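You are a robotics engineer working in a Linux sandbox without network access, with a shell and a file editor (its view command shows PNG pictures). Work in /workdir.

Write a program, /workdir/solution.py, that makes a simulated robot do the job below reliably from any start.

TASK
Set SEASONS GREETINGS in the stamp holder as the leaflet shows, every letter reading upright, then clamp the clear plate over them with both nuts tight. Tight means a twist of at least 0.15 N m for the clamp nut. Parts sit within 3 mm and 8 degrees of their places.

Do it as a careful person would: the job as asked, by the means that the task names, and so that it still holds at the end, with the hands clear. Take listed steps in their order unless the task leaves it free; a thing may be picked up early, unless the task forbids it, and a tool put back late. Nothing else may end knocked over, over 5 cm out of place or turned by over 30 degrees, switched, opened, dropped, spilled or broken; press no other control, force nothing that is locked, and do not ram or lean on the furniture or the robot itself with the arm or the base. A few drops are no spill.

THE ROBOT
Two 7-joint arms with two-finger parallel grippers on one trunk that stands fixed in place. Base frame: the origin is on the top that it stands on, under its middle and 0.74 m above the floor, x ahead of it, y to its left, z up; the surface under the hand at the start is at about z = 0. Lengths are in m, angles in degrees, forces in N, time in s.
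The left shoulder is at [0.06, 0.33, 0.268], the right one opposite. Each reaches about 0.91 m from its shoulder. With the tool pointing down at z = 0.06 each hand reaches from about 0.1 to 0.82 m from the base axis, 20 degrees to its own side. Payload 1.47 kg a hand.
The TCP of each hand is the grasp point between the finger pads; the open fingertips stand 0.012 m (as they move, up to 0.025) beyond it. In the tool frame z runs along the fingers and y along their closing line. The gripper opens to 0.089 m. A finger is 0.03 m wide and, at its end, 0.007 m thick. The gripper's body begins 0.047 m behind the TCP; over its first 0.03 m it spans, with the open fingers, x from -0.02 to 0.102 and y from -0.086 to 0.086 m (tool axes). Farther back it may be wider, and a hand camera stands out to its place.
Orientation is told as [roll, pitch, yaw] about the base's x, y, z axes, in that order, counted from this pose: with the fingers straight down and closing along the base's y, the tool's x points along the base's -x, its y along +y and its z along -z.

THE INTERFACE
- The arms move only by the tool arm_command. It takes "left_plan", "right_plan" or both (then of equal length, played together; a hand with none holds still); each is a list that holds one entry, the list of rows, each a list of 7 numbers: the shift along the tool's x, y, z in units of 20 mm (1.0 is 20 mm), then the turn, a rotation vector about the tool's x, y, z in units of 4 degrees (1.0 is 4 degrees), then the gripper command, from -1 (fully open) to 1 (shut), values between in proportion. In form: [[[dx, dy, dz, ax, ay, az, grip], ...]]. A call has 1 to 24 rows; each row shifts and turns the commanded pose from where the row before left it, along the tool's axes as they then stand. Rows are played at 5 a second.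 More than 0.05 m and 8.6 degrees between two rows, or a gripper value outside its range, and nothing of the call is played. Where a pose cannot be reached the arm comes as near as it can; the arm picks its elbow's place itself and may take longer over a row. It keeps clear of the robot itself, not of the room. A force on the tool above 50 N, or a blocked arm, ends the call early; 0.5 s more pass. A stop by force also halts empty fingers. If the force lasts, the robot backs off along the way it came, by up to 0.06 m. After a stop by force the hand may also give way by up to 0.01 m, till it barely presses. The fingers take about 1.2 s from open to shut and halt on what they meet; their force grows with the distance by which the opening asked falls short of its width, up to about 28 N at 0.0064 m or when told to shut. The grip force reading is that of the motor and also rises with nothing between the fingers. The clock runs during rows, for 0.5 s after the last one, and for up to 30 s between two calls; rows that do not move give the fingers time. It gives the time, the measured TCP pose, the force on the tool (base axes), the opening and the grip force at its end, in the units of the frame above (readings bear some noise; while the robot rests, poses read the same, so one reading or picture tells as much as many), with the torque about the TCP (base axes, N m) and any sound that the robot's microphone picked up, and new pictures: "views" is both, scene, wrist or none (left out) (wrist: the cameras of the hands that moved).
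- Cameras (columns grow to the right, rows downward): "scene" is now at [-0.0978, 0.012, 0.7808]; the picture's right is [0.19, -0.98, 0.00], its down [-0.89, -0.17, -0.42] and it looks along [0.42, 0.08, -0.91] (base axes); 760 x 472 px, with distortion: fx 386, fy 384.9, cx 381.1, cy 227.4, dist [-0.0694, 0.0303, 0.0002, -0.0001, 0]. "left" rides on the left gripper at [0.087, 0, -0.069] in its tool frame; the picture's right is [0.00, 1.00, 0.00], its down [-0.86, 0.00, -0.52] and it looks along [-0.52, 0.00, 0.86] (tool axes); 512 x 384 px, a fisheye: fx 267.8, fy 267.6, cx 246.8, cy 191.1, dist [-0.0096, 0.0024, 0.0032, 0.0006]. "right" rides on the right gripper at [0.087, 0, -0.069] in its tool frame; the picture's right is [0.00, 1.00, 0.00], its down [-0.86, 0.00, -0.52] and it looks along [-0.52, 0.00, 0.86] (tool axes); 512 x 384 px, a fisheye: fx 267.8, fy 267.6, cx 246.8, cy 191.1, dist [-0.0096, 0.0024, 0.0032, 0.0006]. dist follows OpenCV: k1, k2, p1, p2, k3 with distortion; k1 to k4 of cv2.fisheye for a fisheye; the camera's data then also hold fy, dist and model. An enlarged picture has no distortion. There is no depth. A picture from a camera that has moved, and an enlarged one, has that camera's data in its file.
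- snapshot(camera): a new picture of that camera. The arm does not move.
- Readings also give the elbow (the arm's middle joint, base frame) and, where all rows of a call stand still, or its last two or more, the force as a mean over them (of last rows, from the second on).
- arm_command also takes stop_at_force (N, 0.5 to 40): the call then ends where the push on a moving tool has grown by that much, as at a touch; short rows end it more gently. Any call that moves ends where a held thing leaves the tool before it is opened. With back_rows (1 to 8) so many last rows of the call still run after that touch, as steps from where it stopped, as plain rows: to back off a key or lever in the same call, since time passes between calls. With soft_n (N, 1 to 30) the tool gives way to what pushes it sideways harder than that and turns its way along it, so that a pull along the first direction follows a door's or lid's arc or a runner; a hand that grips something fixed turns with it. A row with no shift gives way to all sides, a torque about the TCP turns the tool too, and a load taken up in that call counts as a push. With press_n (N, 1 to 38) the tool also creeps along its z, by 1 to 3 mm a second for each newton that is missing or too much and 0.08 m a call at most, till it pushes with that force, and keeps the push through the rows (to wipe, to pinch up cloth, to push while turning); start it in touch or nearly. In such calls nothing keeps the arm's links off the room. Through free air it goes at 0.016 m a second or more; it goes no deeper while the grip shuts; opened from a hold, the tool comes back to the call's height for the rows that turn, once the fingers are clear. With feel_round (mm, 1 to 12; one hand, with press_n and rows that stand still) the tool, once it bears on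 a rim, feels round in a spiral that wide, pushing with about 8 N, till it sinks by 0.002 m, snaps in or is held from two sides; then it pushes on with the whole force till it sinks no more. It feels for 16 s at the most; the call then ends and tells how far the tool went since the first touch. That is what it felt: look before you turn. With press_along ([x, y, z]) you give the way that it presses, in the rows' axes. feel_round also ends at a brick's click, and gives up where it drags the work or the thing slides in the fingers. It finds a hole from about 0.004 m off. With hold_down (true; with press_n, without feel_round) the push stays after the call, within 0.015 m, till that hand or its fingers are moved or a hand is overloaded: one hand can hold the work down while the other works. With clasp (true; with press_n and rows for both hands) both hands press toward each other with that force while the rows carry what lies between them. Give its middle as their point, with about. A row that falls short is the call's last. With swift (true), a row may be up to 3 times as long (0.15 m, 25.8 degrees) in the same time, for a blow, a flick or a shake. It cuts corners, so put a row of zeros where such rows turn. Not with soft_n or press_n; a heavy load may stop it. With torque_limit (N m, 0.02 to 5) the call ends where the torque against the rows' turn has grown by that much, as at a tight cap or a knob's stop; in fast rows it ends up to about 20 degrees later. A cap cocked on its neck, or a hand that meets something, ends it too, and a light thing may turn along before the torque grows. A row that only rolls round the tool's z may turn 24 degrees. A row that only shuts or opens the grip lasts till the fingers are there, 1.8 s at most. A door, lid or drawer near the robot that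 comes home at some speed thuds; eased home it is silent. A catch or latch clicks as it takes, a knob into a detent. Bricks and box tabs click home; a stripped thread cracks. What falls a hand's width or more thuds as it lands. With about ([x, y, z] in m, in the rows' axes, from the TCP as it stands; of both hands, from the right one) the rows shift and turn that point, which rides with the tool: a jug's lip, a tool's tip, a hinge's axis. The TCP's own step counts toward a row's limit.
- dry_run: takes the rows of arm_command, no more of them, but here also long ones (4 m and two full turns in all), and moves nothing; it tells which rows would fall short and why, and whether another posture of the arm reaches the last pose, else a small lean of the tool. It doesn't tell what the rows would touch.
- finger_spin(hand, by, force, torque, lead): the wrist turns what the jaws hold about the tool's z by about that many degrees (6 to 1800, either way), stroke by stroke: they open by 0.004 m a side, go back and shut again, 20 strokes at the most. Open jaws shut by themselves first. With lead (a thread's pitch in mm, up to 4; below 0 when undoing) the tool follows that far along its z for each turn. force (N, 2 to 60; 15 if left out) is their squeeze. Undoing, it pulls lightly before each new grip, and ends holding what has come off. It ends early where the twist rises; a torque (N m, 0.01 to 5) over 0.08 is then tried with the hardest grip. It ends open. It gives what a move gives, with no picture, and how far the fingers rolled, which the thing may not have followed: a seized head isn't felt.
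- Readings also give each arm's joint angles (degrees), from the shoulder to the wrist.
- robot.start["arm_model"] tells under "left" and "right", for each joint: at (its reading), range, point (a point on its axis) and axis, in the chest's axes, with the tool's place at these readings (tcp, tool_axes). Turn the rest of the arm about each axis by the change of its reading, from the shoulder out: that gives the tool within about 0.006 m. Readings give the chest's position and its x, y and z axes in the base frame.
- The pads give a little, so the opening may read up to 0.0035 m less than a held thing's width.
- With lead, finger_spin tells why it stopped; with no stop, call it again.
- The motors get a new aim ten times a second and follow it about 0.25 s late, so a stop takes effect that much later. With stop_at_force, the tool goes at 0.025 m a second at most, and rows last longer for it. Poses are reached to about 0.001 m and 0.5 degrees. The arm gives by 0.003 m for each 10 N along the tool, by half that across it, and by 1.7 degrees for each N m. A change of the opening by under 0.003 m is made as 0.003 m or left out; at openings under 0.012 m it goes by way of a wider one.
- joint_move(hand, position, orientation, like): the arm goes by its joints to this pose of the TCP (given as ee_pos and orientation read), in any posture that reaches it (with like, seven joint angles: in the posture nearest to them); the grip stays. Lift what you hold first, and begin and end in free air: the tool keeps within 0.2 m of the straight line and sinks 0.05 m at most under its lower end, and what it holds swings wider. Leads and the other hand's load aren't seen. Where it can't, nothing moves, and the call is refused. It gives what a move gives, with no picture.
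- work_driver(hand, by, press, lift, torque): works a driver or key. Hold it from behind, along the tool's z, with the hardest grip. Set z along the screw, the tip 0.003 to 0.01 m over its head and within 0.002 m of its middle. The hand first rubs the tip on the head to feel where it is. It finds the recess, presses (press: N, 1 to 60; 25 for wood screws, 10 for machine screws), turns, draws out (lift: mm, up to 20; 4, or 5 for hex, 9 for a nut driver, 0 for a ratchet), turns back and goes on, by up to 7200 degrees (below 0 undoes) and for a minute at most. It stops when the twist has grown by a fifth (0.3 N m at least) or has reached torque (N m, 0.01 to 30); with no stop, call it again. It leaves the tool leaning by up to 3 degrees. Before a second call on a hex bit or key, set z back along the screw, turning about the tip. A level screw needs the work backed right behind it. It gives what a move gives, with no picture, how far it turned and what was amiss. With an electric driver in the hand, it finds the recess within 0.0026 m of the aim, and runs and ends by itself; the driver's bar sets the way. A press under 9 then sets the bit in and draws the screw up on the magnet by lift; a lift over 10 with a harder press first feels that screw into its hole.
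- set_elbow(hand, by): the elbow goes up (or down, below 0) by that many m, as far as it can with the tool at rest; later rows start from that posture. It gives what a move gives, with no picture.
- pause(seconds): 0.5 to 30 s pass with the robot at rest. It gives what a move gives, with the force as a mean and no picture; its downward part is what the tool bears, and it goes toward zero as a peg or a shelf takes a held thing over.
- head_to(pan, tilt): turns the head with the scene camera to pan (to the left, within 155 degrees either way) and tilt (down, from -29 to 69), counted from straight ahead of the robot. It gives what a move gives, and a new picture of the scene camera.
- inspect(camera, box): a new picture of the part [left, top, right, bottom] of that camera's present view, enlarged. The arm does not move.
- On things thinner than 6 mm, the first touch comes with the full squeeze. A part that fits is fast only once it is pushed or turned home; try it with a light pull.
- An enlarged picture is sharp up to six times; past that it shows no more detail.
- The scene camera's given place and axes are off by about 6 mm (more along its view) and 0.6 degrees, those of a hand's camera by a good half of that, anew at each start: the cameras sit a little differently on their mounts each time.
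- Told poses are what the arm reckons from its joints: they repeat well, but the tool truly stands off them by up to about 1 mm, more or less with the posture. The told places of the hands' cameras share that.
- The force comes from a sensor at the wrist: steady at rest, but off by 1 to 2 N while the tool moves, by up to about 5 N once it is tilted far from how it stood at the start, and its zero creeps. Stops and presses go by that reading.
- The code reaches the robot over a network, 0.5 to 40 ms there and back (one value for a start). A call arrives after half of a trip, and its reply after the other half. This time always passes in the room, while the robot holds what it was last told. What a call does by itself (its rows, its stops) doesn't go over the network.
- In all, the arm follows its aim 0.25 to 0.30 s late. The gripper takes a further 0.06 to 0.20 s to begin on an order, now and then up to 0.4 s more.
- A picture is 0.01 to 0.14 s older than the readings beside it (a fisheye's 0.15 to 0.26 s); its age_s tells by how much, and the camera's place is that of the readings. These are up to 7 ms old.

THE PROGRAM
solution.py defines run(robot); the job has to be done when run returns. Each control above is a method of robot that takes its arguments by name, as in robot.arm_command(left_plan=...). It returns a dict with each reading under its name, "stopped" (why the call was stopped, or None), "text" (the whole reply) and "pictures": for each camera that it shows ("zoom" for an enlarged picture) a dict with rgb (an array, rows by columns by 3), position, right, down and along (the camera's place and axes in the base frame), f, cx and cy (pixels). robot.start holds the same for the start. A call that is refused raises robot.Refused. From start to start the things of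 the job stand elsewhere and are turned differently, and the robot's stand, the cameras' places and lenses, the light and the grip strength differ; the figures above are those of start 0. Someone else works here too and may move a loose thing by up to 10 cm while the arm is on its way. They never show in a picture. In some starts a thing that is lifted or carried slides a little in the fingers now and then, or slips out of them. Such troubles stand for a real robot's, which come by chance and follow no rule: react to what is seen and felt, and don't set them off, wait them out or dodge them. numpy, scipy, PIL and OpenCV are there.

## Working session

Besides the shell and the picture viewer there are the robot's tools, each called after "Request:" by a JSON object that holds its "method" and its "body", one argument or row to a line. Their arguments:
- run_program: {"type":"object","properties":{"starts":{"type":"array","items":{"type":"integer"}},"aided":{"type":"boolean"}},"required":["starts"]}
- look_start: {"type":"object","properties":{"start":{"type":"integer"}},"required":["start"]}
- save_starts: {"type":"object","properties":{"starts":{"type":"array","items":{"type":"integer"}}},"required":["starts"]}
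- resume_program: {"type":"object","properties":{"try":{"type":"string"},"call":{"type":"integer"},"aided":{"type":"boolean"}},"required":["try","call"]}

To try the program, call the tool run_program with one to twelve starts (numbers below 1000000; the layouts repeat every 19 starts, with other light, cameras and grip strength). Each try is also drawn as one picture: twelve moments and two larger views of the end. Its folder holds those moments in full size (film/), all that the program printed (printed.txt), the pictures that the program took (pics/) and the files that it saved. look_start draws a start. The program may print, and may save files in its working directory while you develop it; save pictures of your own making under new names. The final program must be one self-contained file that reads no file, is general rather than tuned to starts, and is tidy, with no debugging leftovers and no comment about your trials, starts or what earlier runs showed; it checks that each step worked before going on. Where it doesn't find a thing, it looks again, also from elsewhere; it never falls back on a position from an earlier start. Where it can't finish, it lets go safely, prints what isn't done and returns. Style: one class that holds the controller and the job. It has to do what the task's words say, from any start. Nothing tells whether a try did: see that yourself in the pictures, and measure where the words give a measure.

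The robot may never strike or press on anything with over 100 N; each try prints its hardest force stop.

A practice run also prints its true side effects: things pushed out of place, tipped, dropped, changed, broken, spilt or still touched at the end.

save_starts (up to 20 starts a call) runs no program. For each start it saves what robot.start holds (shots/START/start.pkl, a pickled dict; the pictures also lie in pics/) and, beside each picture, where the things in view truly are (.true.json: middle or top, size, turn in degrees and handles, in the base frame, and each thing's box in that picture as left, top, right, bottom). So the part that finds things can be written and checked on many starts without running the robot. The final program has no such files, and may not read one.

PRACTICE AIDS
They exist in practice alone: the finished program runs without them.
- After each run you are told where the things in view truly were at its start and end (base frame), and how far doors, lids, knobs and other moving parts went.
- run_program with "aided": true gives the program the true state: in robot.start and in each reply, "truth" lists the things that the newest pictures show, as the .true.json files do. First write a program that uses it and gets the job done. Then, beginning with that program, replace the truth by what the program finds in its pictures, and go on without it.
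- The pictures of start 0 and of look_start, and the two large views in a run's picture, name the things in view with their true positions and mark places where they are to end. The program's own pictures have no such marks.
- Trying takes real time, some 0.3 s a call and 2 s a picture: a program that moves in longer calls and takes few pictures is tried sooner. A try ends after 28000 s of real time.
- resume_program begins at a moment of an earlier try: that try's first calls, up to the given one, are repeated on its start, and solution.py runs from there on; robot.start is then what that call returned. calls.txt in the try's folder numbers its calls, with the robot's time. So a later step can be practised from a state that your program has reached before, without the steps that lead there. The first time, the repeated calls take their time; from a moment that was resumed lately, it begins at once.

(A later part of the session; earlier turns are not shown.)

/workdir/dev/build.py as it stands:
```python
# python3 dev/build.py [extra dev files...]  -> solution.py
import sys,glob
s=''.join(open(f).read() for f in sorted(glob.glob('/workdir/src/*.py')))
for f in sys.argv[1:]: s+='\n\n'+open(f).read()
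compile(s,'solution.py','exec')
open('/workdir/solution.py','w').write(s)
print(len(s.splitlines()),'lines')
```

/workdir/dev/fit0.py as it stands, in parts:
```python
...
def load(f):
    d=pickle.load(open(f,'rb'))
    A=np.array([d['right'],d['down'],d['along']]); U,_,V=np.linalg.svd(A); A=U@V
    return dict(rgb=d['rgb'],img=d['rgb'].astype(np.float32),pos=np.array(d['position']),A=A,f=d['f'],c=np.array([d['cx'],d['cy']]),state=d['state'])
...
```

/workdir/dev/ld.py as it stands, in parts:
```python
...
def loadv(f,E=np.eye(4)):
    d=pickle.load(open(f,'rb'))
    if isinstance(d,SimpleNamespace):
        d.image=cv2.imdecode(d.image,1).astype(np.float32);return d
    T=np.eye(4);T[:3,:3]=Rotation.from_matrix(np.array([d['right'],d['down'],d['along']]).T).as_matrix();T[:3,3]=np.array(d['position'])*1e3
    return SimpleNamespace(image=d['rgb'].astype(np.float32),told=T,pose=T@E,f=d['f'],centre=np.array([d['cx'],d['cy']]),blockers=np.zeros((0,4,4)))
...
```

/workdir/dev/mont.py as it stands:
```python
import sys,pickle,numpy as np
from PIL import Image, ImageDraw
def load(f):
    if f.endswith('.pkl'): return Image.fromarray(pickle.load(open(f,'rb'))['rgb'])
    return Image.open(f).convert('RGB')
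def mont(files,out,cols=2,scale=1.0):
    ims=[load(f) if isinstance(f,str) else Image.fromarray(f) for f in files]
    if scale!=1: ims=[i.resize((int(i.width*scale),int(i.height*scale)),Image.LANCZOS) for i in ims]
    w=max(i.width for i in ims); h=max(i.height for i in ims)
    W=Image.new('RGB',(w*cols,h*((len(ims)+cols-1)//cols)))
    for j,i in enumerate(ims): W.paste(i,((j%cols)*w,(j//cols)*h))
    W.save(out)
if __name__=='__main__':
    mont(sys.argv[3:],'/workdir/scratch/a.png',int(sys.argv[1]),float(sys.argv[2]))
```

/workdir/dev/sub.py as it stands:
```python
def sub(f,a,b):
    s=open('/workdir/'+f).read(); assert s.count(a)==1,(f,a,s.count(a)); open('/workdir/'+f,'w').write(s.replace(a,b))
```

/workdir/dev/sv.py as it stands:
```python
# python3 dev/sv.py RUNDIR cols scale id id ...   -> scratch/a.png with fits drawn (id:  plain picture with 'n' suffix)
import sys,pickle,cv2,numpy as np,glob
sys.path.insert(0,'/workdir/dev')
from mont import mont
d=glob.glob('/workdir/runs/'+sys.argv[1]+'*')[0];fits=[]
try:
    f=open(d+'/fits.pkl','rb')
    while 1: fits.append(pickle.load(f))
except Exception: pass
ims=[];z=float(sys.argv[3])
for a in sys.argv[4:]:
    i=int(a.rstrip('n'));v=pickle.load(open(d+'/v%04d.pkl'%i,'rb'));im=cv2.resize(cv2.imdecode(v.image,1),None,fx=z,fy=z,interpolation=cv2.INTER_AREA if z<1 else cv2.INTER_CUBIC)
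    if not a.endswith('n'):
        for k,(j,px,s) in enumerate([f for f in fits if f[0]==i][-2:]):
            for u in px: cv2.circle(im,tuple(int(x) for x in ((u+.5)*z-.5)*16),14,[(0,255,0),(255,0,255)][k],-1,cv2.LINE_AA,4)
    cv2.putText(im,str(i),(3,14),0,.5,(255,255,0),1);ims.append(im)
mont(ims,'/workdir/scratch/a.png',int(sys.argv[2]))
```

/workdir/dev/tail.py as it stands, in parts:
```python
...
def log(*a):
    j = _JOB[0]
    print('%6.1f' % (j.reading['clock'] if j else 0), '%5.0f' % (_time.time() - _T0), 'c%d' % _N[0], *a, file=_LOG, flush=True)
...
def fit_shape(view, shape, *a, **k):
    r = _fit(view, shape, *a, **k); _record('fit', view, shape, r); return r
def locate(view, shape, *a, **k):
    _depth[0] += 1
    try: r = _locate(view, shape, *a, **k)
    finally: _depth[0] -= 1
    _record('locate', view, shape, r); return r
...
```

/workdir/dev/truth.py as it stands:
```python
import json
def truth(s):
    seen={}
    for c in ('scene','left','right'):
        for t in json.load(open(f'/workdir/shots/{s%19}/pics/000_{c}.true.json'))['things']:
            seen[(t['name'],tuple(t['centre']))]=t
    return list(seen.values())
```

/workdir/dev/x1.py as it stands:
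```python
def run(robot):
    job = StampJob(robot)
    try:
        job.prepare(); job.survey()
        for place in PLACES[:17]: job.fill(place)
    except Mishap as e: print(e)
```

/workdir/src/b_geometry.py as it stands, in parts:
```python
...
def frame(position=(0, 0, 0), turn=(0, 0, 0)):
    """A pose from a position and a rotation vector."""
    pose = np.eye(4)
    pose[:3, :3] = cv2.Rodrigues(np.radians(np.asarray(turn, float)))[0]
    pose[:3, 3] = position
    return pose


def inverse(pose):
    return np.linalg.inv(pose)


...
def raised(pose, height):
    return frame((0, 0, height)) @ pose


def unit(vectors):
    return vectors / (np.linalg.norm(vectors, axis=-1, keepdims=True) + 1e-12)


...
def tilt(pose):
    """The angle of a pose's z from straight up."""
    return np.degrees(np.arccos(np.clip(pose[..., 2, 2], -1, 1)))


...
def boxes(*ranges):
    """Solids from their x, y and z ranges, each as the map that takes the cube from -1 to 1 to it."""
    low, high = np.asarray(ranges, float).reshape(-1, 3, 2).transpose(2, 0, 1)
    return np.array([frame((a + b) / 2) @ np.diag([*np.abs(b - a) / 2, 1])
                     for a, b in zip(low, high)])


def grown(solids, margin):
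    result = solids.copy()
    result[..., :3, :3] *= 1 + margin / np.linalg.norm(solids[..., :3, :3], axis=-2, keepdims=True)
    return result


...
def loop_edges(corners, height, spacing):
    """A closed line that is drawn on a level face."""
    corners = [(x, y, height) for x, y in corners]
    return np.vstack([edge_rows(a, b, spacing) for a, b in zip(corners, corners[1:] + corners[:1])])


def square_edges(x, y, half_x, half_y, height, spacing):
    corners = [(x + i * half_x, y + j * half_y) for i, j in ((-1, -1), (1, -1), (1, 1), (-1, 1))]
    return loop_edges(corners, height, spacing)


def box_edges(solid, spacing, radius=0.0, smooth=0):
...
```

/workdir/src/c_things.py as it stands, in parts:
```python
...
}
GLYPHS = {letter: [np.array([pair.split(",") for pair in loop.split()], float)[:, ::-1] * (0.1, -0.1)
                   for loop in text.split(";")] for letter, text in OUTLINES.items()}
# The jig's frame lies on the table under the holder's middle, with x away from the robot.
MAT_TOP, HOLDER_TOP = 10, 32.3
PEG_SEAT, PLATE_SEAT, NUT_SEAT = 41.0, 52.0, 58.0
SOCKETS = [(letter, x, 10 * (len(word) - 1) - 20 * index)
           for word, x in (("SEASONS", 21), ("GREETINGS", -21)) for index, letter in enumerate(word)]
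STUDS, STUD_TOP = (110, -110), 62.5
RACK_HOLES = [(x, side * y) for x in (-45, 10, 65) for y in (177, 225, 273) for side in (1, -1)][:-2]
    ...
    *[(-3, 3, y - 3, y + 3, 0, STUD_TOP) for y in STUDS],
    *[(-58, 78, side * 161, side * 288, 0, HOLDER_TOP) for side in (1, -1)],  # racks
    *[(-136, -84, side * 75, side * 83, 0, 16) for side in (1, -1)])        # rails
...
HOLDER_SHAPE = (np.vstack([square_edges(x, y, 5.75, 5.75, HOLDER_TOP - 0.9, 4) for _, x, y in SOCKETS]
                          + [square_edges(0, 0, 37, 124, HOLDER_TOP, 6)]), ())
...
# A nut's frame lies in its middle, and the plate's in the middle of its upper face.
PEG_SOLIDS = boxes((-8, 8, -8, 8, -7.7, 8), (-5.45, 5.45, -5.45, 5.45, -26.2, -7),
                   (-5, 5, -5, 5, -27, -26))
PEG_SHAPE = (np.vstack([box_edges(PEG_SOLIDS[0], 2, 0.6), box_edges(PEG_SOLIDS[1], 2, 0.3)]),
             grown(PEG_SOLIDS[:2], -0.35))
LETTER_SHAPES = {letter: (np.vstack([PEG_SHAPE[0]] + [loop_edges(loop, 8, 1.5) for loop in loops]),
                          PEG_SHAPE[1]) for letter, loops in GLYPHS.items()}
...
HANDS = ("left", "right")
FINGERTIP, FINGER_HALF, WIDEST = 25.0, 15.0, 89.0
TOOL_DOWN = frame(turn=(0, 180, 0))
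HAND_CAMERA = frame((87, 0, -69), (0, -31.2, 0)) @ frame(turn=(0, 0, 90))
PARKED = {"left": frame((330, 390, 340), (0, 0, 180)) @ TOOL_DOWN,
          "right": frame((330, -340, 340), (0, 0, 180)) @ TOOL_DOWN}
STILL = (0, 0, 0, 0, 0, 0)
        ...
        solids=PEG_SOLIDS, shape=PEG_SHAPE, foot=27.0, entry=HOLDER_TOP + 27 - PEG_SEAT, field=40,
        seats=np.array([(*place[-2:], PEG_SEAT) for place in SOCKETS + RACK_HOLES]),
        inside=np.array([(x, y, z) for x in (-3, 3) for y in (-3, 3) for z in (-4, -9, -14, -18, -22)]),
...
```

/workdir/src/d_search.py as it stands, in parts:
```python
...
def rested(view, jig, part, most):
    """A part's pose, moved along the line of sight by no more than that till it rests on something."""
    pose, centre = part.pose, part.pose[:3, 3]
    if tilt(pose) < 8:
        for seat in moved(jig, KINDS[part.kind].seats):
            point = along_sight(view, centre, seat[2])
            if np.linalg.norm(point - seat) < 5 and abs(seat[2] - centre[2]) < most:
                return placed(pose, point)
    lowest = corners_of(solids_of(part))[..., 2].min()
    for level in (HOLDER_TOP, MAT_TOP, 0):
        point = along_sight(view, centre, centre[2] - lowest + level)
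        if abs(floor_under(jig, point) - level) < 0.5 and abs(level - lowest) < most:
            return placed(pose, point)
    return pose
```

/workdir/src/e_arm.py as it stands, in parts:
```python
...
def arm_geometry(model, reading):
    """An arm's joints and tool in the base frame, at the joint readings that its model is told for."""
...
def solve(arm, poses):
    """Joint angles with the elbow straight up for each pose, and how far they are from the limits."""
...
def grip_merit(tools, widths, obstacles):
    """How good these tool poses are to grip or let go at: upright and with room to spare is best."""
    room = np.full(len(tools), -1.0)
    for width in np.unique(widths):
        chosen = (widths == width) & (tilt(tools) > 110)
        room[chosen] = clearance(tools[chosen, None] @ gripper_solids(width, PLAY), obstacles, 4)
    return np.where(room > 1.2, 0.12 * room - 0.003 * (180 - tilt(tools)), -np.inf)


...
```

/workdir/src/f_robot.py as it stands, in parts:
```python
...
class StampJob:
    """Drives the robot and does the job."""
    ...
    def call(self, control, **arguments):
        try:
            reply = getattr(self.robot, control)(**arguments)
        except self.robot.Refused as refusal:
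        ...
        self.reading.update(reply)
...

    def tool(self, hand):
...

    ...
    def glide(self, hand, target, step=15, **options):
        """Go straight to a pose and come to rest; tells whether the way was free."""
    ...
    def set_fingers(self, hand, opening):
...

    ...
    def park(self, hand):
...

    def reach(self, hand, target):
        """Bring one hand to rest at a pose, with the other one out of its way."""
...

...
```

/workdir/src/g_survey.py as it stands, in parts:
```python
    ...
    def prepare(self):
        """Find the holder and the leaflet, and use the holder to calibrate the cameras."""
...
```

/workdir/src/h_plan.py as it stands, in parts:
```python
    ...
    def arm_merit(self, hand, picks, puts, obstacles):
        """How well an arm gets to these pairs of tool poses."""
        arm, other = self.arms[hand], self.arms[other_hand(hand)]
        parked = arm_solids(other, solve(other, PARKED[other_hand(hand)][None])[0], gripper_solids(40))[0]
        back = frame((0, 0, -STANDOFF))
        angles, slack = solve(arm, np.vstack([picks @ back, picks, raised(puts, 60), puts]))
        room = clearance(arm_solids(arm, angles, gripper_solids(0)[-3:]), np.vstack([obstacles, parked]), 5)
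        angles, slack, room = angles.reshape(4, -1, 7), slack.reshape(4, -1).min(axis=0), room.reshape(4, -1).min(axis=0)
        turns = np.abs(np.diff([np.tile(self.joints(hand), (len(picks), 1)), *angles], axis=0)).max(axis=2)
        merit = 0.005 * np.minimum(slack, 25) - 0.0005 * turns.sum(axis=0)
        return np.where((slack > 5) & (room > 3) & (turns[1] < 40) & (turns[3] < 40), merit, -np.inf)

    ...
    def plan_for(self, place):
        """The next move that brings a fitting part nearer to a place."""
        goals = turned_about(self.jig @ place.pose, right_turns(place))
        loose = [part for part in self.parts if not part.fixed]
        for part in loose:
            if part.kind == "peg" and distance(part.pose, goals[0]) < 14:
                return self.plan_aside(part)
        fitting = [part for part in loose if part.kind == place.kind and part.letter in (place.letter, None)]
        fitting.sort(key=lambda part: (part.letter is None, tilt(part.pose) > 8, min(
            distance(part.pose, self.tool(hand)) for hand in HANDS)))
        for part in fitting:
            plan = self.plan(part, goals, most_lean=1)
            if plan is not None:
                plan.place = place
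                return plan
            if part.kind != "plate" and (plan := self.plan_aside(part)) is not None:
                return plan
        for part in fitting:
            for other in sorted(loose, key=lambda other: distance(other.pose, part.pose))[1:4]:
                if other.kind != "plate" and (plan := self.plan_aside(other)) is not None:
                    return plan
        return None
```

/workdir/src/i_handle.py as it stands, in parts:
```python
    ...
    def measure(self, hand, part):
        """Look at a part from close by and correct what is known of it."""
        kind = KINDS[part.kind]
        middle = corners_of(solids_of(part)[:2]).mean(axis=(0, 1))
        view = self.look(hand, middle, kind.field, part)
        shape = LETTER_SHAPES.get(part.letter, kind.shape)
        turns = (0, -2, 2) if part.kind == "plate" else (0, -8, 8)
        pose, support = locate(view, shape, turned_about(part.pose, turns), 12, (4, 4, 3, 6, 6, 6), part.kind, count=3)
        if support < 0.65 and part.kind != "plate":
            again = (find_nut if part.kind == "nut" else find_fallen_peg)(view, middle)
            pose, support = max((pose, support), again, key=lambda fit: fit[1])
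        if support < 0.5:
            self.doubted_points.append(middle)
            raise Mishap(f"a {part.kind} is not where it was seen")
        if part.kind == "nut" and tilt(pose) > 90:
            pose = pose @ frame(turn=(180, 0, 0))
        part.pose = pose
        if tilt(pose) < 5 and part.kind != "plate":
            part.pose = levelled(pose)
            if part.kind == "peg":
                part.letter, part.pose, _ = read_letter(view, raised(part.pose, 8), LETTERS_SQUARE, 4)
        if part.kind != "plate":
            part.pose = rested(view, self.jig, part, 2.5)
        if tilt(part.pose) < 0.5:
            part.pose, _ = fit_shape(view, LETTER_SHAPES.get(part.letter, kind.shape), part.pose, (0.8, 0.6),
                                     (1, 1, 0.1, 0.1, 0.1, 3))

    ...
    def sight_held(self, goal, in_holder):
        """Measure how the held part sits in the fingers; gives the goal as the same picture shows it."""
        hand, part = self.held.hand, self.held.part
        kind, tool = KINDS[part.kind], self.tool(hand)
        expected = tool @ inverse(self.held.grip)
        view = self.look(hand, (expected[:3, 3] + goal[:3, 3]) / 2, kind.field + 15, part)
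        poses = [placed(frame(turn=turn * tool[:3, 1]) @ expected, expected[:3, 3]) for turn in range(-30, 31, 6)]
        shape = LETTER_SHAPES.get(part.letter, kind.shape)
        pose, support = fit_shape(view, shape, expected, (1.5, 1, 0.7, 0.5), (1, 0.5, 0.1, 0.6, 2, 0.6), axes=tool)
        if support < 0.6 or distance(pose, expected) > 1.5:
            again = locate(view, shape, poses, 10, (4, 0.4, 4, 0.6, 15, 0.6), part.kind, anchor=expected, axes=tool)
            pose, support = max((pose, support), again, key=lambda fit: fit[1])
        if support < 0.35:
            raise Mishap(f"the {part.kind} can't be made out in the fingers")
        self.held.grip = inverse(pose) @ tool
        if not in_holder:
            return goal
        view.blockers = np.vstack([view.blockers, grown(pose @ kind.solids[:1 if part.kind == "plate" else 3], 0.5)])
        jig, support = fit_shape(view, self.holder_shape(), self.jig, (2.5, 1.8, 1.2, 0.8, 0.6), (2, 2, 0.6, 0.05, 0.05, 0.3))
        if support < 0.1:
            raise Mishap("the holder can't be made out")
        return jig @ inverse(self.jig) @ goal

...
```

```bash
cd /workdir; grep -E 'locate|held|plan|STOP|MISHAP|travel|calib' runs/011_start0/log.txt | cut -c18-170 | tail -36
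```

```text
    locate v31 sup 0.92 [337.6   13.46   3.08] [0.  0.3 0.1]
calib right [0.32 2.22 3.73] [0.2 0.4 0.1] jig [339.67  10.25   0.  ] [-0.  -0.   0.2]
  travel right [ 330. -340.  340.] [ -2. -41.  -0. 134.   0.  87.  -2.]
plan S ('right', 'S', [445.0, -210.0, 37.0], 'tilt 0/0', [6.0, -0.0, 21.0], 'FINAL')
  travel right [ 439. -210.  103.] [ 15.  -2.   3. 142.   0.  40.  16.]
    locate v46 sup 0.92 [ 445.26 -209.67   39.42] [-0.1  0.9  0.8]
plan S ('right', 'S', [444.0, -210.0, 37.0], 'tilt 0/0', [6.0, -0.0, 21.0], 'FINAL')
  travel right [355.  70. 104.] [ 52.  15.   1. 120.  -1.  45.  54.]
held shift [-0.47  0.23  0.01] [ 0.1  0.2 -0.1] goal [-0.97  0.62  0.52] truth s d[-1.8  0.4 -0.7] yaw -90.0 tilt 0
    locate v58 sup 0.94 [361.86  70.71  42.34] [ 0.1 -0.3 -0.8]
plan E ('right', 'E', [293.0, 308.0, 37.0], 'tilt 0/0', [9.0, 0.0, 24.5], 'FINAL')
  travel right [284. 311. 107.] [71. 50. -0. 63.  0. 67. 91.]
    locate v61 sup 0.89 [292.03 307.45  38.23] [  -0.7    0.4 -110.8]
plan E ('right', 'E', [291.0, 308.0, 37.0], 'tilt 0/0', [9.0, 0.0, 24.5], 'FINAL')
  travel right [361.  41. 107.] [ 47.  11.   4. 124.  -0.  45. -39.]
held shift [-0.7  -0.37 -0.07] [-0.3 -0.2  0.1] goal [0.13 0.21 0.59] truth e d[-0.9 -1.6 -0.2] yaw -91.0 tilt 0
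    locate v73 sup 0.90 [361.16  51.41  42.02] [-0.7 -0.3  0. ]
plan A ('left', 'A', [234.0, -287.0, 37.0], 'tilt 0/0', [6.0, 0.0, 19.0], 'FINAL')
  travel right [ 330. -340.  340.] [ -2. -41.  -0. 133.   0.  87.  -2.]
  travel left [ 228. -286.  101.] [75. 40. -0. 81.  0. 59. 69.]
    locate v79 sup 0.91 [ 233.71 -286.7    38.42] [ -0.5   0.5 -96.2]
plan A ('left', 'A', [233.0, -287.0, 37.0], 'tilt 0/0', [6.0, 0.0, 19.0], 'FINAL')
  travel left [361.  24. 102.] [ 48.   3.  -2. 136.  -0.  40. 136.]
held shift [ 1.47 -0.1  -0.1 ] [-0.2 -1.2  0.1] goal [0.91 0.38 0.14] truth a d[-0.1  0.9  1.8] yaw -90.0 tilt 1
    locate v92 sup 0.89 [362.17  30.59  41.71] [-1.4 -0.8  0.8]
plan S ('right', 'S', [399.0, 128.0, 37.0], 'tilt 0/0', [-6.0, 0.0, 19.0], 'FINAL')
  travel left [330. 390. 340.] [-12. -40.  -0. 133.  -0.  87. -12.]
  travel right [405. 128. 101.] [ 52.  28.   1. 101.  -1.  51.  54.]
    locate v96 sup 0.89 [398.62 128.71  39.01] [ 1.   0.9 87.7]
plan S ('right', 'S', [397.0, 129.0, 37.0], 'tilt 0/0', [-6.0, 0.0, 19.0], 'FINAL')
   travel right [361.   4. 102.] [ 49.   7.  -1. 131.   0.  42. 137.]
 held shift [ 1.02 -0.07  0.13] [ 0.1 -1.1  0. ] goal [-0.09  0.83  0.45] truth s d[-0.8  0.6  1.5] yaw -90.0 tilt 0
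     locate v108 sup 0.94 [361.06   9.66  42.45] [0.1 0.2 0.5]
 plan O ('left', 'O', [307.0, -309.0, 37.0], 'tilt 8/7', [-0.0, 0.0, 16.0], ('aside', [235.0, -205.0, 37.0], 0))
   travel right [ 330. -340.  340.] [ -2. -41.  -0. 134.  -0.  87.  -2.]
 MISHAP in travel the left hand has no free way
```

```bash
cd /workdir; cat > dev/t6.py <<'E'
exec(open('/workdir/dev/ld.py').read())
st=pickle.load(open('shots/0/start.pkl','rb'));arm=arm_geometry(st['arm_model']['right'],st);print(arm.limits)
for z in (58,105):
  for lean in (0,15,-15):
    P=np.array([frame((60+r,-330,z),(0,lean,0))@frame(turn=(0,0,90))@TOOL_DOWN for r in range(140,400,30)]);a,s=solve(arm,P);print(z,lean,s.round(),a[2].round())
for p in ((330,-340,340),(300,-350,450),(280,-360,500)):
    print(p,*solve(arm,(frame(p,(0,0,180))@TOOL_DOWN)[None]))
for d in ('008','009','011'):
    L=open(glob.glob(f'runs/{d}*')[0]+'/log.txt').read().split('\n')
    for l in L:
        if ' measure peg' in l and ' 41.' in l[:70]:
            i=int(l.split()[2][1:]);let=l.split()[5];v=loadv(glob.glob(f'runs/{d}*')[0]+'/v%04d.pkl'%i)
            pos=np.array(l.split('[')[1].split(']')[0].split(),float)
            p,s=fit_shape(v,LETTER_SHAPES[let],frame(pos),(2,1.5,1,.7,.5),(4,4,4,.5,.5,3))
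            v.blockers=np.vstack([v.blockers,grown(p@PEG_SOLIDS,1)])
            J,s2=fit_shape(v,HOLDER_SHAPE,v.jig,(2.5,1.8,1.2,.8,.6),(3,3,3,.05,.05,.3))
            q=(inverse(J)@p)[:3,3];print(d,i,v.camera,let,'peg-socket',q-(21,round(q[1]/20)*20,0),'holder',J[:3,3],'cam dir',unit((v.pose-p)[:3,3]),round(s,2),round(s2,2))
E
python3 dev/t6.py
cat > dev/x3.py <<'E'
def run(robot):
    job = StampJob(robot)
    job.prepare()
    hand = 'right'; job.set_fingers(hand, 0)
    for name, x, y, z in (('holder', 0, 0, 32), ('holder', 0, 90, 32), ('mat', -70, 30, 10), ('mat', 75, 20, 10), ('table', -185, -100, 0), ('mat', -135, -120, 10), ('rack', -17, -200, 32), ('stud', 0, -110, 62)):
        T = job.jig @ frame((x, y, z + 25), (0, 0, 90 if y != 90 else 180)) @ TOOL_DOWN
        job.reach(hand, raised(T, 70)); job.glide(hand, raised(T, 5)); job.glide(hand, raised(T, -4), step=0.5, stop_at_force=2)
        r = job.call('pause', seconds=0.5); log('TOUCH', name, job.tool(hand)[:3, 3], r[hand + '_ft_force'])
        job.glide(hand, raised(T, 70))
    job.park(hand)
E
python3 dev/build.py dev/tail.py dev/x3.py
```

```text
[[-175. -116. -175.   -3. -175.  -95. -175.]
 [ 175.  118.  175.  181.  175.  178.  175.]]
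58 0 [-13.  -7.  -1.   5.  10.  16.  17.  18.  19.] [ -0. -40.   0. 182.  -0.  38.  90.]
58 15 [ 1.  6. 12. 18. 23. 29. 35. 38. 39.] [ -0. -23.   0. 169.  -0.  49.  90.]
58 -15 [-100. -100.  -16.   -8.   -2.   -4.   -5.   -5.   -4.] [ -0. -73.   0. 197.   0.  41.  90.]
105 0 [-6. -2.  3.  8. 13. 19. 24. 28. 28.] [ -0. -52.   0. 178.  -0.  54.  90.]
105 15 [ 5. 10. 15. 21. 26. 32. 37. 43. 47.] [ -0. -32.   0. 166.  -0.  61.  90.]
105 -15 [-52. -15. -10.  -5.   0.   6.   9.   8.   7.] [ -0. -86.   0. 191.   0.  59.  90.]
(330, -340, 340) [[ -2.16 -40.75   0.   133.22  -0.    87.53  -2.14]] [47.78]
(300, -350, 450) [[ -4.8  -38.99   0.   113.12  -0.   105.87  -4.78]] [67.88]
(280, -360, 500) [[ -7.8  -36.79   0.   102.26  -0.   114.53  -7.78]] [63.47]
008 58 right S peg-socket [ 0.88  0.35 41.63] holder [339.92  10.42   0.06] cam dir [ 0.52 -0.    0.85] 0.91 0.43
008 73 right E peg-socket [-0.34  0.52 41.66] holder [340.43  10.09  -0.08] cam dir [0.   0.47 0.88] 0.91 0.44
008 92 left A peg-socket [-0.05  0.66 41.61] holder [340.21  10.29   0.11] cam dir [-0.01  0.49  0.87] 0.84 0.44
008 108 right S peg-socket [ 0.24 -0.66 41.82] holder [340.28  11.22  -0.06] cam dir [ 0.01 -0.57  0.82] 0.96 0.4
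009 58 right S peg-socket [ 1.08  0.08 41.54] holder [340.01  10.04  -0.12] cam dir [ 0.51 -0.01  0.86] 0.91 0.4
011 58 right S peg-socket [ 1.11  0.12 41.76] holder [339.82  10.55   0.66] cam dir [0.5  0.   0.86] 0.93 0.42
011 73 right E peg-socket [ 0.02  1.07 41.62] holder [340.19  10.44   0.51] cam dir [0.01 0.48 0.88] 0.88 0.44
011 92 left A peg-socket [ 0.26  0.46 41.64] holder [340.83  10.33   0.2 ] cam dir [-0.01  0.5   0.87] 0.87 0.44
011 108 right S peg-socket [ 0.02 -1.7  43.6 ] holder [340.05  11.3   -1.09] cam dir [-0.   -0.55  0.83] 0.95 0.31
1462 lines
```

Request:
{"method": "run_program", "body": {
  "starts": [0]
}}

```text
start 0: the program ran to its end; ended at 140 s after 84 calls; force stops 0; side effects: none; picture: runs/012_start0/film.png
truly, at the start (base frame, m): peg letter s middle [0.399, 0.128, 0.028], turned -3.0 degrees; peg letter e middle [0.293, 0.307, 0.028], turned 160.0 degrees; peg letter a middle [0.233, -0.286, 0.028], turned 174.0 degrees; peg letter s middle [0.405, 0.187, 0.032], turned -90.0 degrees; peg letter o middle [0.306, -0.309, 0.028], turned 4.0 degrees; peg letter n middle [0.442, -0.265, 0.028], turned 29.0 degrees; peg letter s middle [0.445, -0.21, 0.028], turned -90.0 degrees; peg letter g middle [0.231, 0.303, 0.028], turned -90.0 degrees; peg letter r middle [0.423, -0.043, 0.028], turned 175.0 degrees; peg letter e middle [0.374, -0.301, 0.028], turned -45.0 degrees; peg letter e middle [0.371, 0.329, 0.028], turned -65.0 degrees; peg letter t middle [0.405, 0.235, 0.032], turned -180.0 degrees; peg letter i middle [0.259, -0.03, 0.028], turned -91.0 degrees; peg letter n middle [0.441, 0.272, 0.028], turned 37.0 degrees; peg letter g middle [0.254, -0.151, 0.028], turned -65.0 degrees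; peg letter s middle [0.28, -0.101, 0.028], turned -173.0 degrees
truly, at the end (base frame, m): peg letter s middle [0.399, 0.128, 0.028], turned -3.0 degrees; peg letter e middle [0.293, 0.307, 0.028], turned 160.0 degrees; peg letter a middle [0.233, -0.286, 0.028], turned 174.0 degrees; peg letter s middle [0.405, 0.187, 0.032], turned -90.0 degrees; peg letter o middle [0.306, -0.309, 0.028], turned 4.0 degrees; peg letter n middle [0.442, -0.265, 0.028], turned 29.0 degrees; peg letter s middle [0.445, -0.21, 0.028], turned -90.0 degrees; peg letter g middle [0.231, 0.303, 0.028], turned -90.0 degrees; peg letter r middle [0.423, -0.043, 0.028], turned 175.0 degrees; peg letter e middle [0.374, -0.301, 0.028], turned -45.0 degrees; peg letter e middle [0.371, 0.329, 0.028], turned -65.0 degrees; peg letter t middle [0.405, 0.235, 0.032], turned -180.0 degrees; peg letter i middle [0.259, -0.03, 0.028], turned -91.0 degrees; peg letter n middle [0.441, 0.272, 0.028], turned 37.0 degrees; peg letter g middle [0.254, -0.151, 0.028], turned -65.0 degrees; peg letter s middle [0.28, -0.101, 0.028], turned -173.0 degrees
```

```bash
cd /workdir; grep -E 'TOUCH|calib|MISH' runs/012_start0/log.txt | cut -c18-170
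```

```text
calib left [-0.38  0.77  0.57] [-0.1  0.1  0.4] jig [340.19   9.95  -0.  ] [ 0.   0.  -0.1]
calib right [0.44 1.68 3.9 ] [0.1 0.3 0.1] jig [339.66  10.02   0.  ] [-0.  -0.   0.1]
TOUCH holder [339.9  10.1  56.4] [0.3, 0.3, 0.5]
TOUCH holder [340.3 100.2  56.1] [0.0, 0.4, 0.3]
TOUCH mat [270.2  39.7  34.2] [0.1, 0.1, 0.8]
TOUCH mat [414.8  29.9  34.1] [-0.1, -0.1, 0.6]
TOUCH table [155.1 -90.3  24.3] [0.4, 0.2, 0.4]
TOUCH mat [ 205.1 -110.5   34.2] [0.1, 0.1, 0.5]
TOUCH rack [ 322.9 -190.5   52.9] [0.0, 0.0, 0.1]
TOUCH stud [339.7 -99.8  85.5] [0.6, 0.0, 0.2]
```

```bash
cd /workdir; python3 - <<'E'
exec(open('dev/sub.py').read())
sub('src/c_things.py','MAT_TOP, HOLDER_TOP = 10, 32.3\nPEG_SEAT, PLATE_SEAT, NUT_SEAT = 41.0, 52.0, 58.0','MAT_TOP, HOLDER_TOP = 10.0, 32.0\nPEG_SEAT, PLATE_SEAT, NUT_SEAT = 40.0, 51.0, 57.0')
sub('src/c_things.py','(110, -110), 62.5','(110, -110), 62.0')
sub('src/c_things.py','seats=np.array([(*place[-2:], PEG_SEAT) for place in SOCKETS + RACK_HOLES]),','seats=np.array([(x, y, PEG_SEAT) for _, x, y in SOCKETS] + [(x, y, 41) for x, y in RACK_HOLES]),')
sub('src/c_things.py','''PARKED = {"left": frame((330, 390, 340), (0, 0, 180)) @ TOOL_DOWN,
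          "right": frame((330, -340, 340), (0, 0, 180)) @ TOOL_DOWN}''','''PARKED = {"left": frame((300, 380, 440), (0, 0, 180)) @ TOOL_DOWN,
          "right": frame((300, -350, 440), (0, 0, 180)) @ TOOL_DOWN}''')
sub('src/c_things.py','FINGERTIP, FINGER_HALF, WIDEST = 25.0,','FINGERTIP, FINGER_HALF, WIDEST = 24.5,')
sub('src/h_plan.py','most_lean=1)','most_lean=15)')
sub('src/h_plan.py','''        merit = 0.005 * np.minimum(slack, 25) - 0.0005 * turns.sum(axis=0)
''','''        stretch = np.maximum(np.linalg.norm(picks[:, :2, 3] - arm.points[0, :2], axis=1) - 500, 0)
        merit = 0.005 * np.minimum(slack, 25) - 0.0005 * turns.sum(axis=0) - 0.002 * stretch
''')
sub('src/e_arm.py','0.12 * room - 0.003 * (180 - tilt(tools))','0.12 * room - 0.03 * np.sqrt(180 - tilt(tools))')
E
cat > dev/t6.py <<'E'
exec(open('/workdir/dev/ld.py').read())
for g,k in ((0,1),(.08,1.01),(.12,1.01),(.16,1.0),(.1,1.02)):
  S=grown(PEG_SOLIDS,g);sh=np.vstack([box_edges(S[0],2,.6),box_edges(S[1],2,.3)])
  LS={l:(np.vstack([sh]+[loop_edges(lp*k,8+g,1.5) for lp in loops]),PEG_SHAPE[1]) for l,loops in GLYPHS.items()};out=[];o2=[]
  for d in ('008','009','011'):
    D=glob.glob(f'runs/{d}*')[0];L=open(D+'/log.txt').read().split('\n')
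    for l in L:
        if ' measure peg' in l and ' 41.' in l[:70]:
            i=int(l.split()[2][1:]);let=l.split()[5];v=loadv(D+'/v%04d.pkl'%i)
            pos=np.array(l.split('[')[1].split(']')[0].split(),float)
            p,s=locate(v,LS[let],[frame(pos)],5,(4,4,4,.5,.5,3));p2,s3=locate(v,(sh,PEG_SHAPE[1]),[frame(pos)],5,(4,4,4,.5,.5,3))
            v.blockers=np.vstack([v.blockers,grown(p@PEG_SOLIDS,1)])
            J,s2=locate(v,HOLDER_SHAPE,[v.jig],5,(3,3,3,.05,.05,.3));c=unit((v.pose-p)[:3,3]*(1,1,0))
            r=[]
            for pp in (p,p2):
                q=(inverse(J)@pp)[:3,3]-(21,round((inverse(J)@p)[1,3]/20)*20,40);r+=[q@c,q[2]]
            out.append(r+[s,s3])
  out=np.array(out);print(g,k,out.mean(0),out.std(0))
v=loadv('runs/007_start0/rack0.pkl',np.load('scratch/ER.npy'))
for h in (24,26,28,30,32):
    sh=(np.vstack([square_edges(x,y,6.3,6.3,h,3) for x,y in RACK_HOLES if y>0]),())
    p,s=locate(v,sh,[frame((340,10,0))],10,(5,5,5,.3,.3,1));print(h,p[:3,3],s)
E
python3 dev/t6.py
```

```text
0 1 [0.92 1.6  0.92 1.47 0.91 0.86] [0.36 0.61 0.31 0.59 0.04 0.1 ]
0.08 1.01 [0.18 0.35 0.19 0.23 0.91 0.86] [0.34 0.61 0.3  0.59 0.04 0.1 ]
0.12 1.01 [-0.15 -0.21 -0.18 -0.38  0.92  0.88] [0.33 0.6  0.31 0.59 0.03 0.1 ]
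0.16 1.0 [-0.42 -0.68 -0.55 -1.    0.91  0.88] [0.33 0.59 0.32 0.59 0.02 0.1 ]
0.1 1.02 [-0.06 -0.06  0.01 -0.07  0.91  0.88] [0.33 0.61 0.31 0.59 0.04 0.1 ]
24 [339.02  10.75   0.47] 0.6887530591862703
26 [339.14  10.06  -1.81] 0.7299631703829762
28 [340.05   9.02   0.99] 0.6434139022719069
30 [340.54   9.26  -0.42] 0.6212907177587649
32 [340.41   9.18  -2.32] 0.617809534298636
```

```bash
cd /workdir; python3 - <<'E'
exec(open('dev/sub.py').read())
sub('src/c_things.py','PEG_SOLIDS = boxes((-8, 8, -8, 8, -7.7, 8), (-5.45, 5.45, -5.45, 5.45, -26.2, -7),','PEG_SOLIDS = boxes((-8.1, 8.1, -8.1, 8.1, -7.8, 8.1), (-5.55, 5.55, -5.55, 5.55, -26.3, -7),')
sub('src/c_things.py','loop_edges(loop, 8, 1.5)','loop_edges(loop, 8.1, 1.5)')
sub('src/c_things.py','* (0.1, -0.1)','* (0.1012, -0.1012)')
sub('src/c_things.py','MAT_TOP, HOLDER_TOP = 10.0, 32.0','MAT_TOP, RACK_TOP, HOLDER_TOP = 10.0, 27.0, 32.0')
sub('src/c_things.py','side * 288, 0, HOLDER_TOP) for side in (1, -1)],  # racks','side * 288, 0, RACK_TOP) for side in (1, -1)],  # racks')
sub('src/d_search.py','for level in (HOLDER_TOP, MAT_TOP, 0):','for level in (HOLDER_TOP, RACK_TOP, MAT_TOP, 0):')
sub('src/i_handle.py','(1, 0.5, 0.1, 0.6, 2, 0.6), axes=tool)','(1, 0.5, 0.5, 0.6, 2, 0.6), axes=tool)')
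sub('src/i_handle.py','(1, 1, 0.1, 0.1, 0.1, 3))','(1, 1, 0.4, 0.1, 0.1, 3))')
E
python3 dev/build.py dev/tail.py dev/x1.py
```

```text
1459 lines
```

Request:
{"method": "run_program", "body": {
  "starts": [0]
}}

```text
start 0: the program ran to its end; ended at 420 s after 305 calls; force stops 0; side effects: none; picture: runs/013_start0/film.png
truly, at the start (base frame, m): peg letter s middle [0.399, 0.128, 0.028], turned -3.0 degrees; peg letter e middle [0.293, 0.307, 0.028], turned 160.0 degrees; peg letter a middle [0.233, -0.286, 0.028], turned 174.0 degrees; peg letter s middle [0.405, 0.187, 0.032], turned -90.0 degrees; peg letter o middle [0.306, -0.309, 0.028], turned 4.0 degrees; peg letter n middle [0.442, -0.265, 0.028], turned 29.0 degrees; peg letter s middle [0.445, -0.21, 0.028], turned -90.0 degrees; peg letter g middle [0.231, 0.303, 0.028], turned -90.0 degrees; peg letter r middle [0.423, -0.043, 0.028], turned 175.0 degrees; peg letter e middle [0.374, -0.301, 0.028], turned -45.0 degrees; peg letter e middle [0.371, 0.329, 0.028], turned -65.0 degrees; peg letter t middle [0.405, 0.235, 0.032], turned -180.0 degrees; peg letter i middle [0.259, -0.03, 0.028], turned -91.0 degrees; peg letter n middle [0.441, 0.272, 0.028], turned 37.0 degrees; peg letter g middle [0.254, -0.151, 0.028], turned -65.0 degrees; peg letter s middle [0.28, -0.101, 0.028], turned -173.0 degrees
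truly, at the end (base frame, m): peg letter s middle [0.361, 0.01, 0.031], turned -90.0 degrees; peg letter e middle [0.361, 0.05, 0.031], turned -90.0 degrees; peg letter a middle [0.361, 0.03, 0.031], turned -90.0 degrees; peg letter s middle [0.319, -0.071, 0.031], turned -91.0 degrees; peg letter o middle [0.361, -0.01, 0.031], turned 90.0 degrees; peg letter n middle [0.361, -0.03, 0.031], turned 90.0 degrees; peg letter s middle [0.36, 0.07, 0.031], turned -90.0 degrees; peg letter g middle [0.319, -0.051, 0.031], turned -90.0 degrees; peg letter r middle [0.319, 0.07, 0.031], turned -90.0 degrees; peg letter e middle [0.319, 0.029, 0.031], turned -90.0 degrees; peg letter e middle [0.319, 0.049, 0.031], turned -90.0 degrees; peg letter t middle [0.319, 0.01, 0.031], turned -90.0 degrees; peg letter i middle [0.319, -0.01, 0.031], turned -90.0 degrees; peg letter n middle [0.319, -0.031, 0.031], turned -90.0 degrees; peg letter g middle [0.319, 0.09, 0.031], turned -90.0 degrees; peg letter s middle [0.361, -0.05, 0.031], turned -90.0 degrees
a plate is not where it was seen
```

```bash
cd /workdir; grep -E 'held|MISHAP|text|aside' runs/013_start0/log.txt | cut -c1-200 | tail -36; grep -A1 'stopped' runs/013_start0/log.txt | grep glide | cut -c20-130; tail -12 runs/013_start0/log.txt | cut -c1-200
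```

```text
  63.0    74 c53 held shift [-2.23  0.34  4.26] [0.1 0.5 0. ] goal [-0.37  0.3   0.36] 
  64.1    76 c55 held shift [-0.12  0.07  0.13] [ 0.1 -0.1 -0.1] goal [0.08 0.06 0.38] 
  74.9    92 c58   stopped arm_command stopped in row 3 (right hand): it sank and bears again, or is held from two sides; the commanded pose is now the measured one [[-0.1, 0.2, 0.1], [0.2, -0.5, 0.9]
  74.9    92 c58   text right joints allow a turn about the tool's z of: [160.0, -270.0] | the right tool went since the first touch: [-0.0045, -0.0016, -0.0192] | stopped in row 3 (right hand): it sa
  93.2   114 c72 held shift [ 0.01  0.57 -0.19] [-0.6 -0.5  0.5] goal [-0.03 -0.73  0.2 ] 
 113.7   137 c88 held shift [ 0.16  0.91 -0.15] [ 0.2 -1.2  0.2] goal [ 0.06 -0.63  0.21] 
 134.2   161 c103 held shift [-0.1   0.22  0.18] [-0.2  0.5 -0.1] goal [-0.17  0.08  0.05] 
 156.8   187 c119 held shift [ 0.31  0.04 -0.29] [ 0.5 -0.5 -0.3] goal [-1.1   0.88  0.62] 
 176.7   210 c134 held shift [ 0.09  0.53 -0.03] [ 0.6 -1.2 -0.1] goal [-1.04  1.2   0.45] 
 189.4   231 c137   stopped arm_command stopped in row 3 (right hand): it sank and bears again, or is held from two sides; the commanded pose is now the measured one [[-0.1, -0.1, 0.0], [0.1, 0.2, 0.5
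 189.4   231 c137   text right joints allow a turn about the tool's z of: [220.0, -130.0] | the right tool went since the first touch: [0.0001, -0.0022, -0.0005] | stopped in row 3 (right hand): it sa
 206.9   250 c151 held shift [ 0.36  0.1  -0.18] [ 0.5 -1.3  0. ] goal [ 0.45 -0.76  0.05] 
 225.9   273 c166 held shift [-0.48 -0.36  0.2 ] [-0.3 -0.1  0.1] goal [-0.2  -0.52  0.16] 
 247.5   295 c182 held shift [-0.22  0.49 -0.2 ] [ 0.1 -1.1  0. ] goal [-0.48  0.78  0.5 ] 
 254.9   308 c185   stopped arm_command stopped in row 3 (right hand): it sank and bears again, or is held from two sides; the commanded pose is now the measured one [[-0.2, 0.3, 0.2], [0.6, -0.4, 1.4
 254.9   308 c185   text right joints allow a turn about the tool's z of: [250.0, -180.0] | the right tool went since the first touch: [-0.0003, -0.0003, -0.0185] | stopped in row 3 (right hand): it s
 273.9   327 c200 held shift [-0.57  0.45 -0.12] [ 0.2  0.9 -0.2] goal [-0.2   0.23 -0.03] 
 296.3   352 c216 held shift [-0.77  0.18  0.14] [ 0.5  0.4 -0.1] goal [-0.48 -0.02  0.5 ] 
 320.7   377 c232 held shift [ 0.18  0.11 -0.14] [-0.2 -1.4  0.1] goal [ 0.21 -0.14  0.18] 
 338.9   411 c247 held shift [0.3  0.29 0.05] [-0.5 -1.4  0.2] goal [0.32 0.37 0.26] 
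 359.9   444 c262 held shift [-1.6   0.15  3.77] [0.4 0.5 0.1] goal [ 0.16 -0.02  0.41] 
 361.0   445 c264 held shift [-0.11  0.14  0.  ] [0.2 0.3 0.1] goal [ 0.13  0.6  -0.35] 
 384.8   467 c280 held shift [ 0.51 -0.07  0.27] [-0.3 -1.5  0. ] goal [-0.25 -0.41  0.64] 
 406.9   494 c296 held shift [-0.34  0.29  0.43] [ 0.1  0.1 -0. ] goal [ 0.52 -0.48 -0.28] 
 419.9   512 c305 MISHAP in measure a plate is not where it was seen
glide right err [ 0.2 -0.1 18.2] [ 0.1 -0.  -0.2] z 81.3 F [0.0, 0.0, 1.1] w 15.9 STOP
glide right err [0.1 0.1 0.1] [-0. -0.  0.] z 106.8 F [0.3, -0.1, 0.2] w 25.9 
 glide left err [-0.1 -0.3  1.4] [ 0.1 -0.  -0.1] z 58.6 F [-0.1, 0.4, 0.6] w 15.9 STOP
 glide right err [ 0.  -0.4 18.7] [-0.1  0.1  0.1] z 77.9 F [0.6, -0.3, 0.5] w 15.9 STOP
 glide right err [-0.3  0.  -0.1] [-0.  0. -0.] z 104.7 F [0.4, 0.2, -0.1] w 25.9 
 glide left err [0.2 0.4 1.3] [ 0.2 -0.2 -0.1] z 60.3 F [-0.2, 0.3, 0.6] w 15.9 STOP
 glide right err [ 0.2 -0.1 19.6] [0.3 0.1 0. ] z 76.6 F [0.5, -0.3, 0.9] w 15.9 STOP
 glide right err [-0.3 -0.3  0.2] [ 0.  -0.1 -0. ] z 103.0 F [0.4, 0.1, -0.1] w 25.9 
 glide left err [0.1 0.1 1.1] [0.2 0.1 0.1] z 59.6 F [-0.5, 0.3, 1.1] w 15.9 STOP
 glide left err [-0.2  0.3  0.9] [ 0.  -0.1 -0.2] z 62.5 F [-0.3, 0.5, 0.8] w 15.9 STOP
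 408.1   495 c297   glide left err [-0.5  0.2 -0. ] [-0.1  0.   0.1] z 81.5 F [-0.8, 0.4, 0.6] w 15.9 
 411.5   501 c298   glide left err [0.1 0.2 1.4] [-0.1  0.   0.1] z 58.4 F [-1.1, 0.8, 3.1] w 15.9 
 414.2   506 c300   glide left err [-0.2  0.4  0.2] [ 0. -0. -0.] z 102.5 F [-0.5, 0.3, 0.3] w 25.9 
 414.2   507 c301     locate v301 sup 0.94 [319.54 -70.11  39.43] [ 0.4 -0.5 -0.8]
 414.2   507 c301     fit v301 sup 0.92 [319.48 -70.45  39.86] [ 0.  -0.  -0.4]
 414.2   507 c301 measure peg S [319.48 -70.45  39.86] [ 0.  -0.  -0.4] tilt 0 
 414.2   507 c301 plan plate ('right', None, [148.0, 190.0, 7.0], 'tilt 2/0', [15.0, -0.0, 30.5], 'FINAL')
 416.4   509 c302   travel left [300. 380. 440.] [-11. -39.  -0. 115.  -0. 104. -11.]
 419.0   511 c303   travel right [142. 175.  82.] [ 79.  19.   2. 119.  -4.  42.   9.]
 419.9   511 c304   glide right err [-0.3 -0.1  0.1] [ 0.1  0.  -0. ] z 82.3 F [0.2, -0.3, 0.4] w 25.9 
 419.9   512 c305     locate v305 sup 0.45 [144.47 186.91   9.15] [-3.3  0.1 73.6]
 419.9   512 c305 MISHAP in measure a plate is not where it was seen
```

```bash
cd /workdir; grep -E ' c(4[5-9]|5[0-9]|13[3-9]|26[1-6]) ' runs/013_start0/log.txt | cut -c1-330; python3 dev/sv.py 013 3 0.8 53 55 262 134 182 305
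```

```text
  52.5    61 c45   glide right err [ 0.2 -0.2 -0.3] [0.  0.  0.3] z 102.2 F [-0.2, 0.2, 0.1] w 25.9 
  52.5    63 c46     locate v46 sup 0.91 [ 444.89 -209.64   37.48] [-0.   1.2  0.2]
  52.5    63 c46     fit v46 sup 0.88 [ 444.72 -209.65   37.03] [-0.   0.   0.3]
  52.5    63 c46 measure peg S [ 444.72 -209.65   37.03] [-0.   0.   0.3] tilt 0 
  52.5    63 c46 plan S ('right', 'S', [445.0, -210.0, 37.0], 'tilt 0/0', [6.0, -0.0, 20.5], 'FINAL')
  54.2    64 c47   glide right err [ 0.1 -0.4  0.2] [ 0.  -0.   0.2] z 79.7 F [0.0, 0.1, 0.4] w 25.9 
  56.2    65 c48   glide right err [ 0.2 -0.2 -0.6] [ 0.  -0.  -0.3] z 56.9 F [0.0, 0.0, 0.3] w 25.9 
  58.9    69 c50   glide right err [ 0.5 -0.4 -0.2] [0. 0. 0.] z 101.8 F [0.2, 0.1, 0.2] w 15.9 
  61.2    71 c51   travel right [355.  70. 103.] [ 53.  15.   1. 121.  -0.  45.  54.]
  63.0    73 c52   glide right err [ 0.3  0.  -0.5] [0.  0.3 0.3] z 102.4 F [0.1, -0.1, 0.2] w 15.9 
  63.0    74 c53     fit v53 sup 0.42 [361.27  70.32  82.36] [-0.5 -0.6  0. ]
  63.0    74 c53     locate v53 sup 0.75 [359.12  70.02  78.3 ] [ 0.1 -0.2  0.2]
  63.0    74 c53     fit v53 sup 0.62 [339.61  10.57   0.37] [-0.   0.  -0.1]
  63.0    74 c53 held shift [-2.23  0.34  4.26] [0.1 0.5 0. ] goal [-0.37  0.3   0.36] 
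  64.1    76 c54   glide right err [ 0.3 -0.6  0.3] [ 0.1 -0.2 -0.2] z 107.4 F [0.0, 0.2, 0.0] w 15.9 
  64.1    76 c55     fit v55 sup 0.73 [361.24  69.65  83.17] [ 0.1 -0.  -0.2]
  64.1    76 c55     fit v55 sup 0.63 [340.05  10.33   0.39] [-0.   0.  -0.1]
  64.1    76 c55 held shift [-0.12  0.07  0.13] [ 0.1 -0.1 -0.1] goal [0.08 0.06 0.38] 
  65.3    77 c56   glide right err [ 0.2 -0.3 -0. ] [ 0.1 -0.  -0.2] z 87.6 F [0.4, 0.1, 0.1] w 15.9 
  67.2    79 c57   stopped arm_command stopped in row 7 (right hand): the force on the tool changed [[0.0, 0.3, 0.1], [0.0, 0.0, 1.1]]
  67.2    79 c57   glide right err [ 0.2 -0.1 18.2] [ 0.1 -0.  -0.2] z 81.3 F [0.0, 0.0, 1.1] w 15.9 STOP
  74.9    92 c58   stopped arm_command stopped in row 3 (right hand): it sank and bears again, or is held from two sides; the commanded pose is now the measured one [[-0.1, 0.2, 0.1], [0.2, -0.5, 0.9]]
  74.9    92 c58   text right joints allow a turn about the tool's z of: [160.0, -270.0] | the right tool went since the first touch: [-0.0045, -0.0016, -0.0192] | stopped in row 3 (right hand): it sank and bears again, or is held from two sides; the commanded pose is now the measured one
 176.7   209 c133   glide right err [-0.5  0.4 -0.2] [-0.   0.  -0.1] z 103.1 F [0.1, 0.0, 0.0] w 15.9 
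 176.7   210 c134     fit v134 sup 0.74 [360.67 -29.66  82.74] [  0.9   1.9 179.9]
 176.7   210 c134     fit v134 sup 0.46 [338.85  11.5    0.45] [-0.  -0.  -0.1]
 176.7   210 c134 held shift [ 0.09  0.53 -0.03] [ 0.6 -1.2 -0.1] goal [-1.04  1.2   0.45] 
 177.9   211 c135   glide right err [-0.6  0.1  0. ] [0.  0.1 0.1] z 83.7 F [0.4, -0.1, 0.0] w 15.9 
 179.6   214 c136   stopped arm_command stopped in row 6 (right hand): the force on the tool changed [[-0.1, 0.1, 0.1], [0.6, -0.3, 0.5]]
 179.6   214 c136   glide right err [ 0.  -0.4 18.7] [-0.1  0.1  0.1] z 77.9 F [0.6, -0.3, 0.5] w 15.9 STOP
 189.4   231 c137   stopped arm_command stopped in row 3 (right hand): it sank and bears again, or is held from two sides; the commanded pose is now the measured one [[-0.1, -0.1, 0.0], [0.1, 0.2, 0.5]]
 189.4   231 c137   text right joints allow a turn about the tool's z of: [220.0, -130.0] | the right tool went since the first touch: [0.0001, -0.0022, -0.0005] | stopped in row 3 (right hand): it sank and bears again, or is held from two sides; the commanded pose is now the measured one
 192.0   234 c139   glide right err [-0.3  0.  -0.1] [-0.  0. -0.] z 104.7 F [0.4, 0.2, -0.1] w 25.9 
 359.9   443 c261   glide left err [ 0.2 -0.1  0.2] [-0.1  0.3 -0. ] z 102.9 F [-0.2, 0.5, 0.5] w 15.9 
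 359.9   444 c262     fit v262 sup 0.53 [318.44 -29.67  83.3 ] [-2.8  0.2 -0.1]
 359.9   444 c262     locate v262 sup 0.81 [318.89 -28.3   79.39] [-0.6 -0.1 -0.2]
 359.9   444 c262     fit v262 sup 0.40 [340.12  10.27   0.43] [ 0.   0.  -0.2]
 359.9   444 c262 held shift [-1.6   0.15  3.77] [0.4 0.5 0.1] goal [ 0.16 -0.02  0.41] 
 361.0   445 c263   glide left err [ 0.   0.1 -0.2] [ 0.1 -0.1 -0.1] z 106.2 F [-0.3, 0.6, 0.3] w 15.9 
 361.0   445 c264     fit v264 sup 0.83 [318.85 -29.52  82.74] [-0.2 -0.3 -0.3]
 361.0   445 c264     fit v264 sup 0.34 [340.04  10.9   -0.34] [ 0.  -0.  -0.2]
 361.0   445 c264 held shift [-0.11  0.14  0.  ] [0.2 0.3 0.1] goal [ 0.13  0.6  -0.35] 
 362.2   446 c265   glide left err [-0.4  0.4 -0.1] [ 0.  -0.1  0.3] z 86.0 F [-0.7, 0.3, 0.3] w 15.9 
 365.6   450 c266   stopped arm_command stopped in row 14 (left hand): the force on the tool changed [[-0.3, 0.5, 0.8], [0.1, -0.3, 0.4]]
 365.6   450 c266   glide left err [-0.2  0.3  0.9] [ 0.  -0.1 -0.2] z 62.5 F [-0.3, 0.5, 0.8] w 15.9 STOP
```

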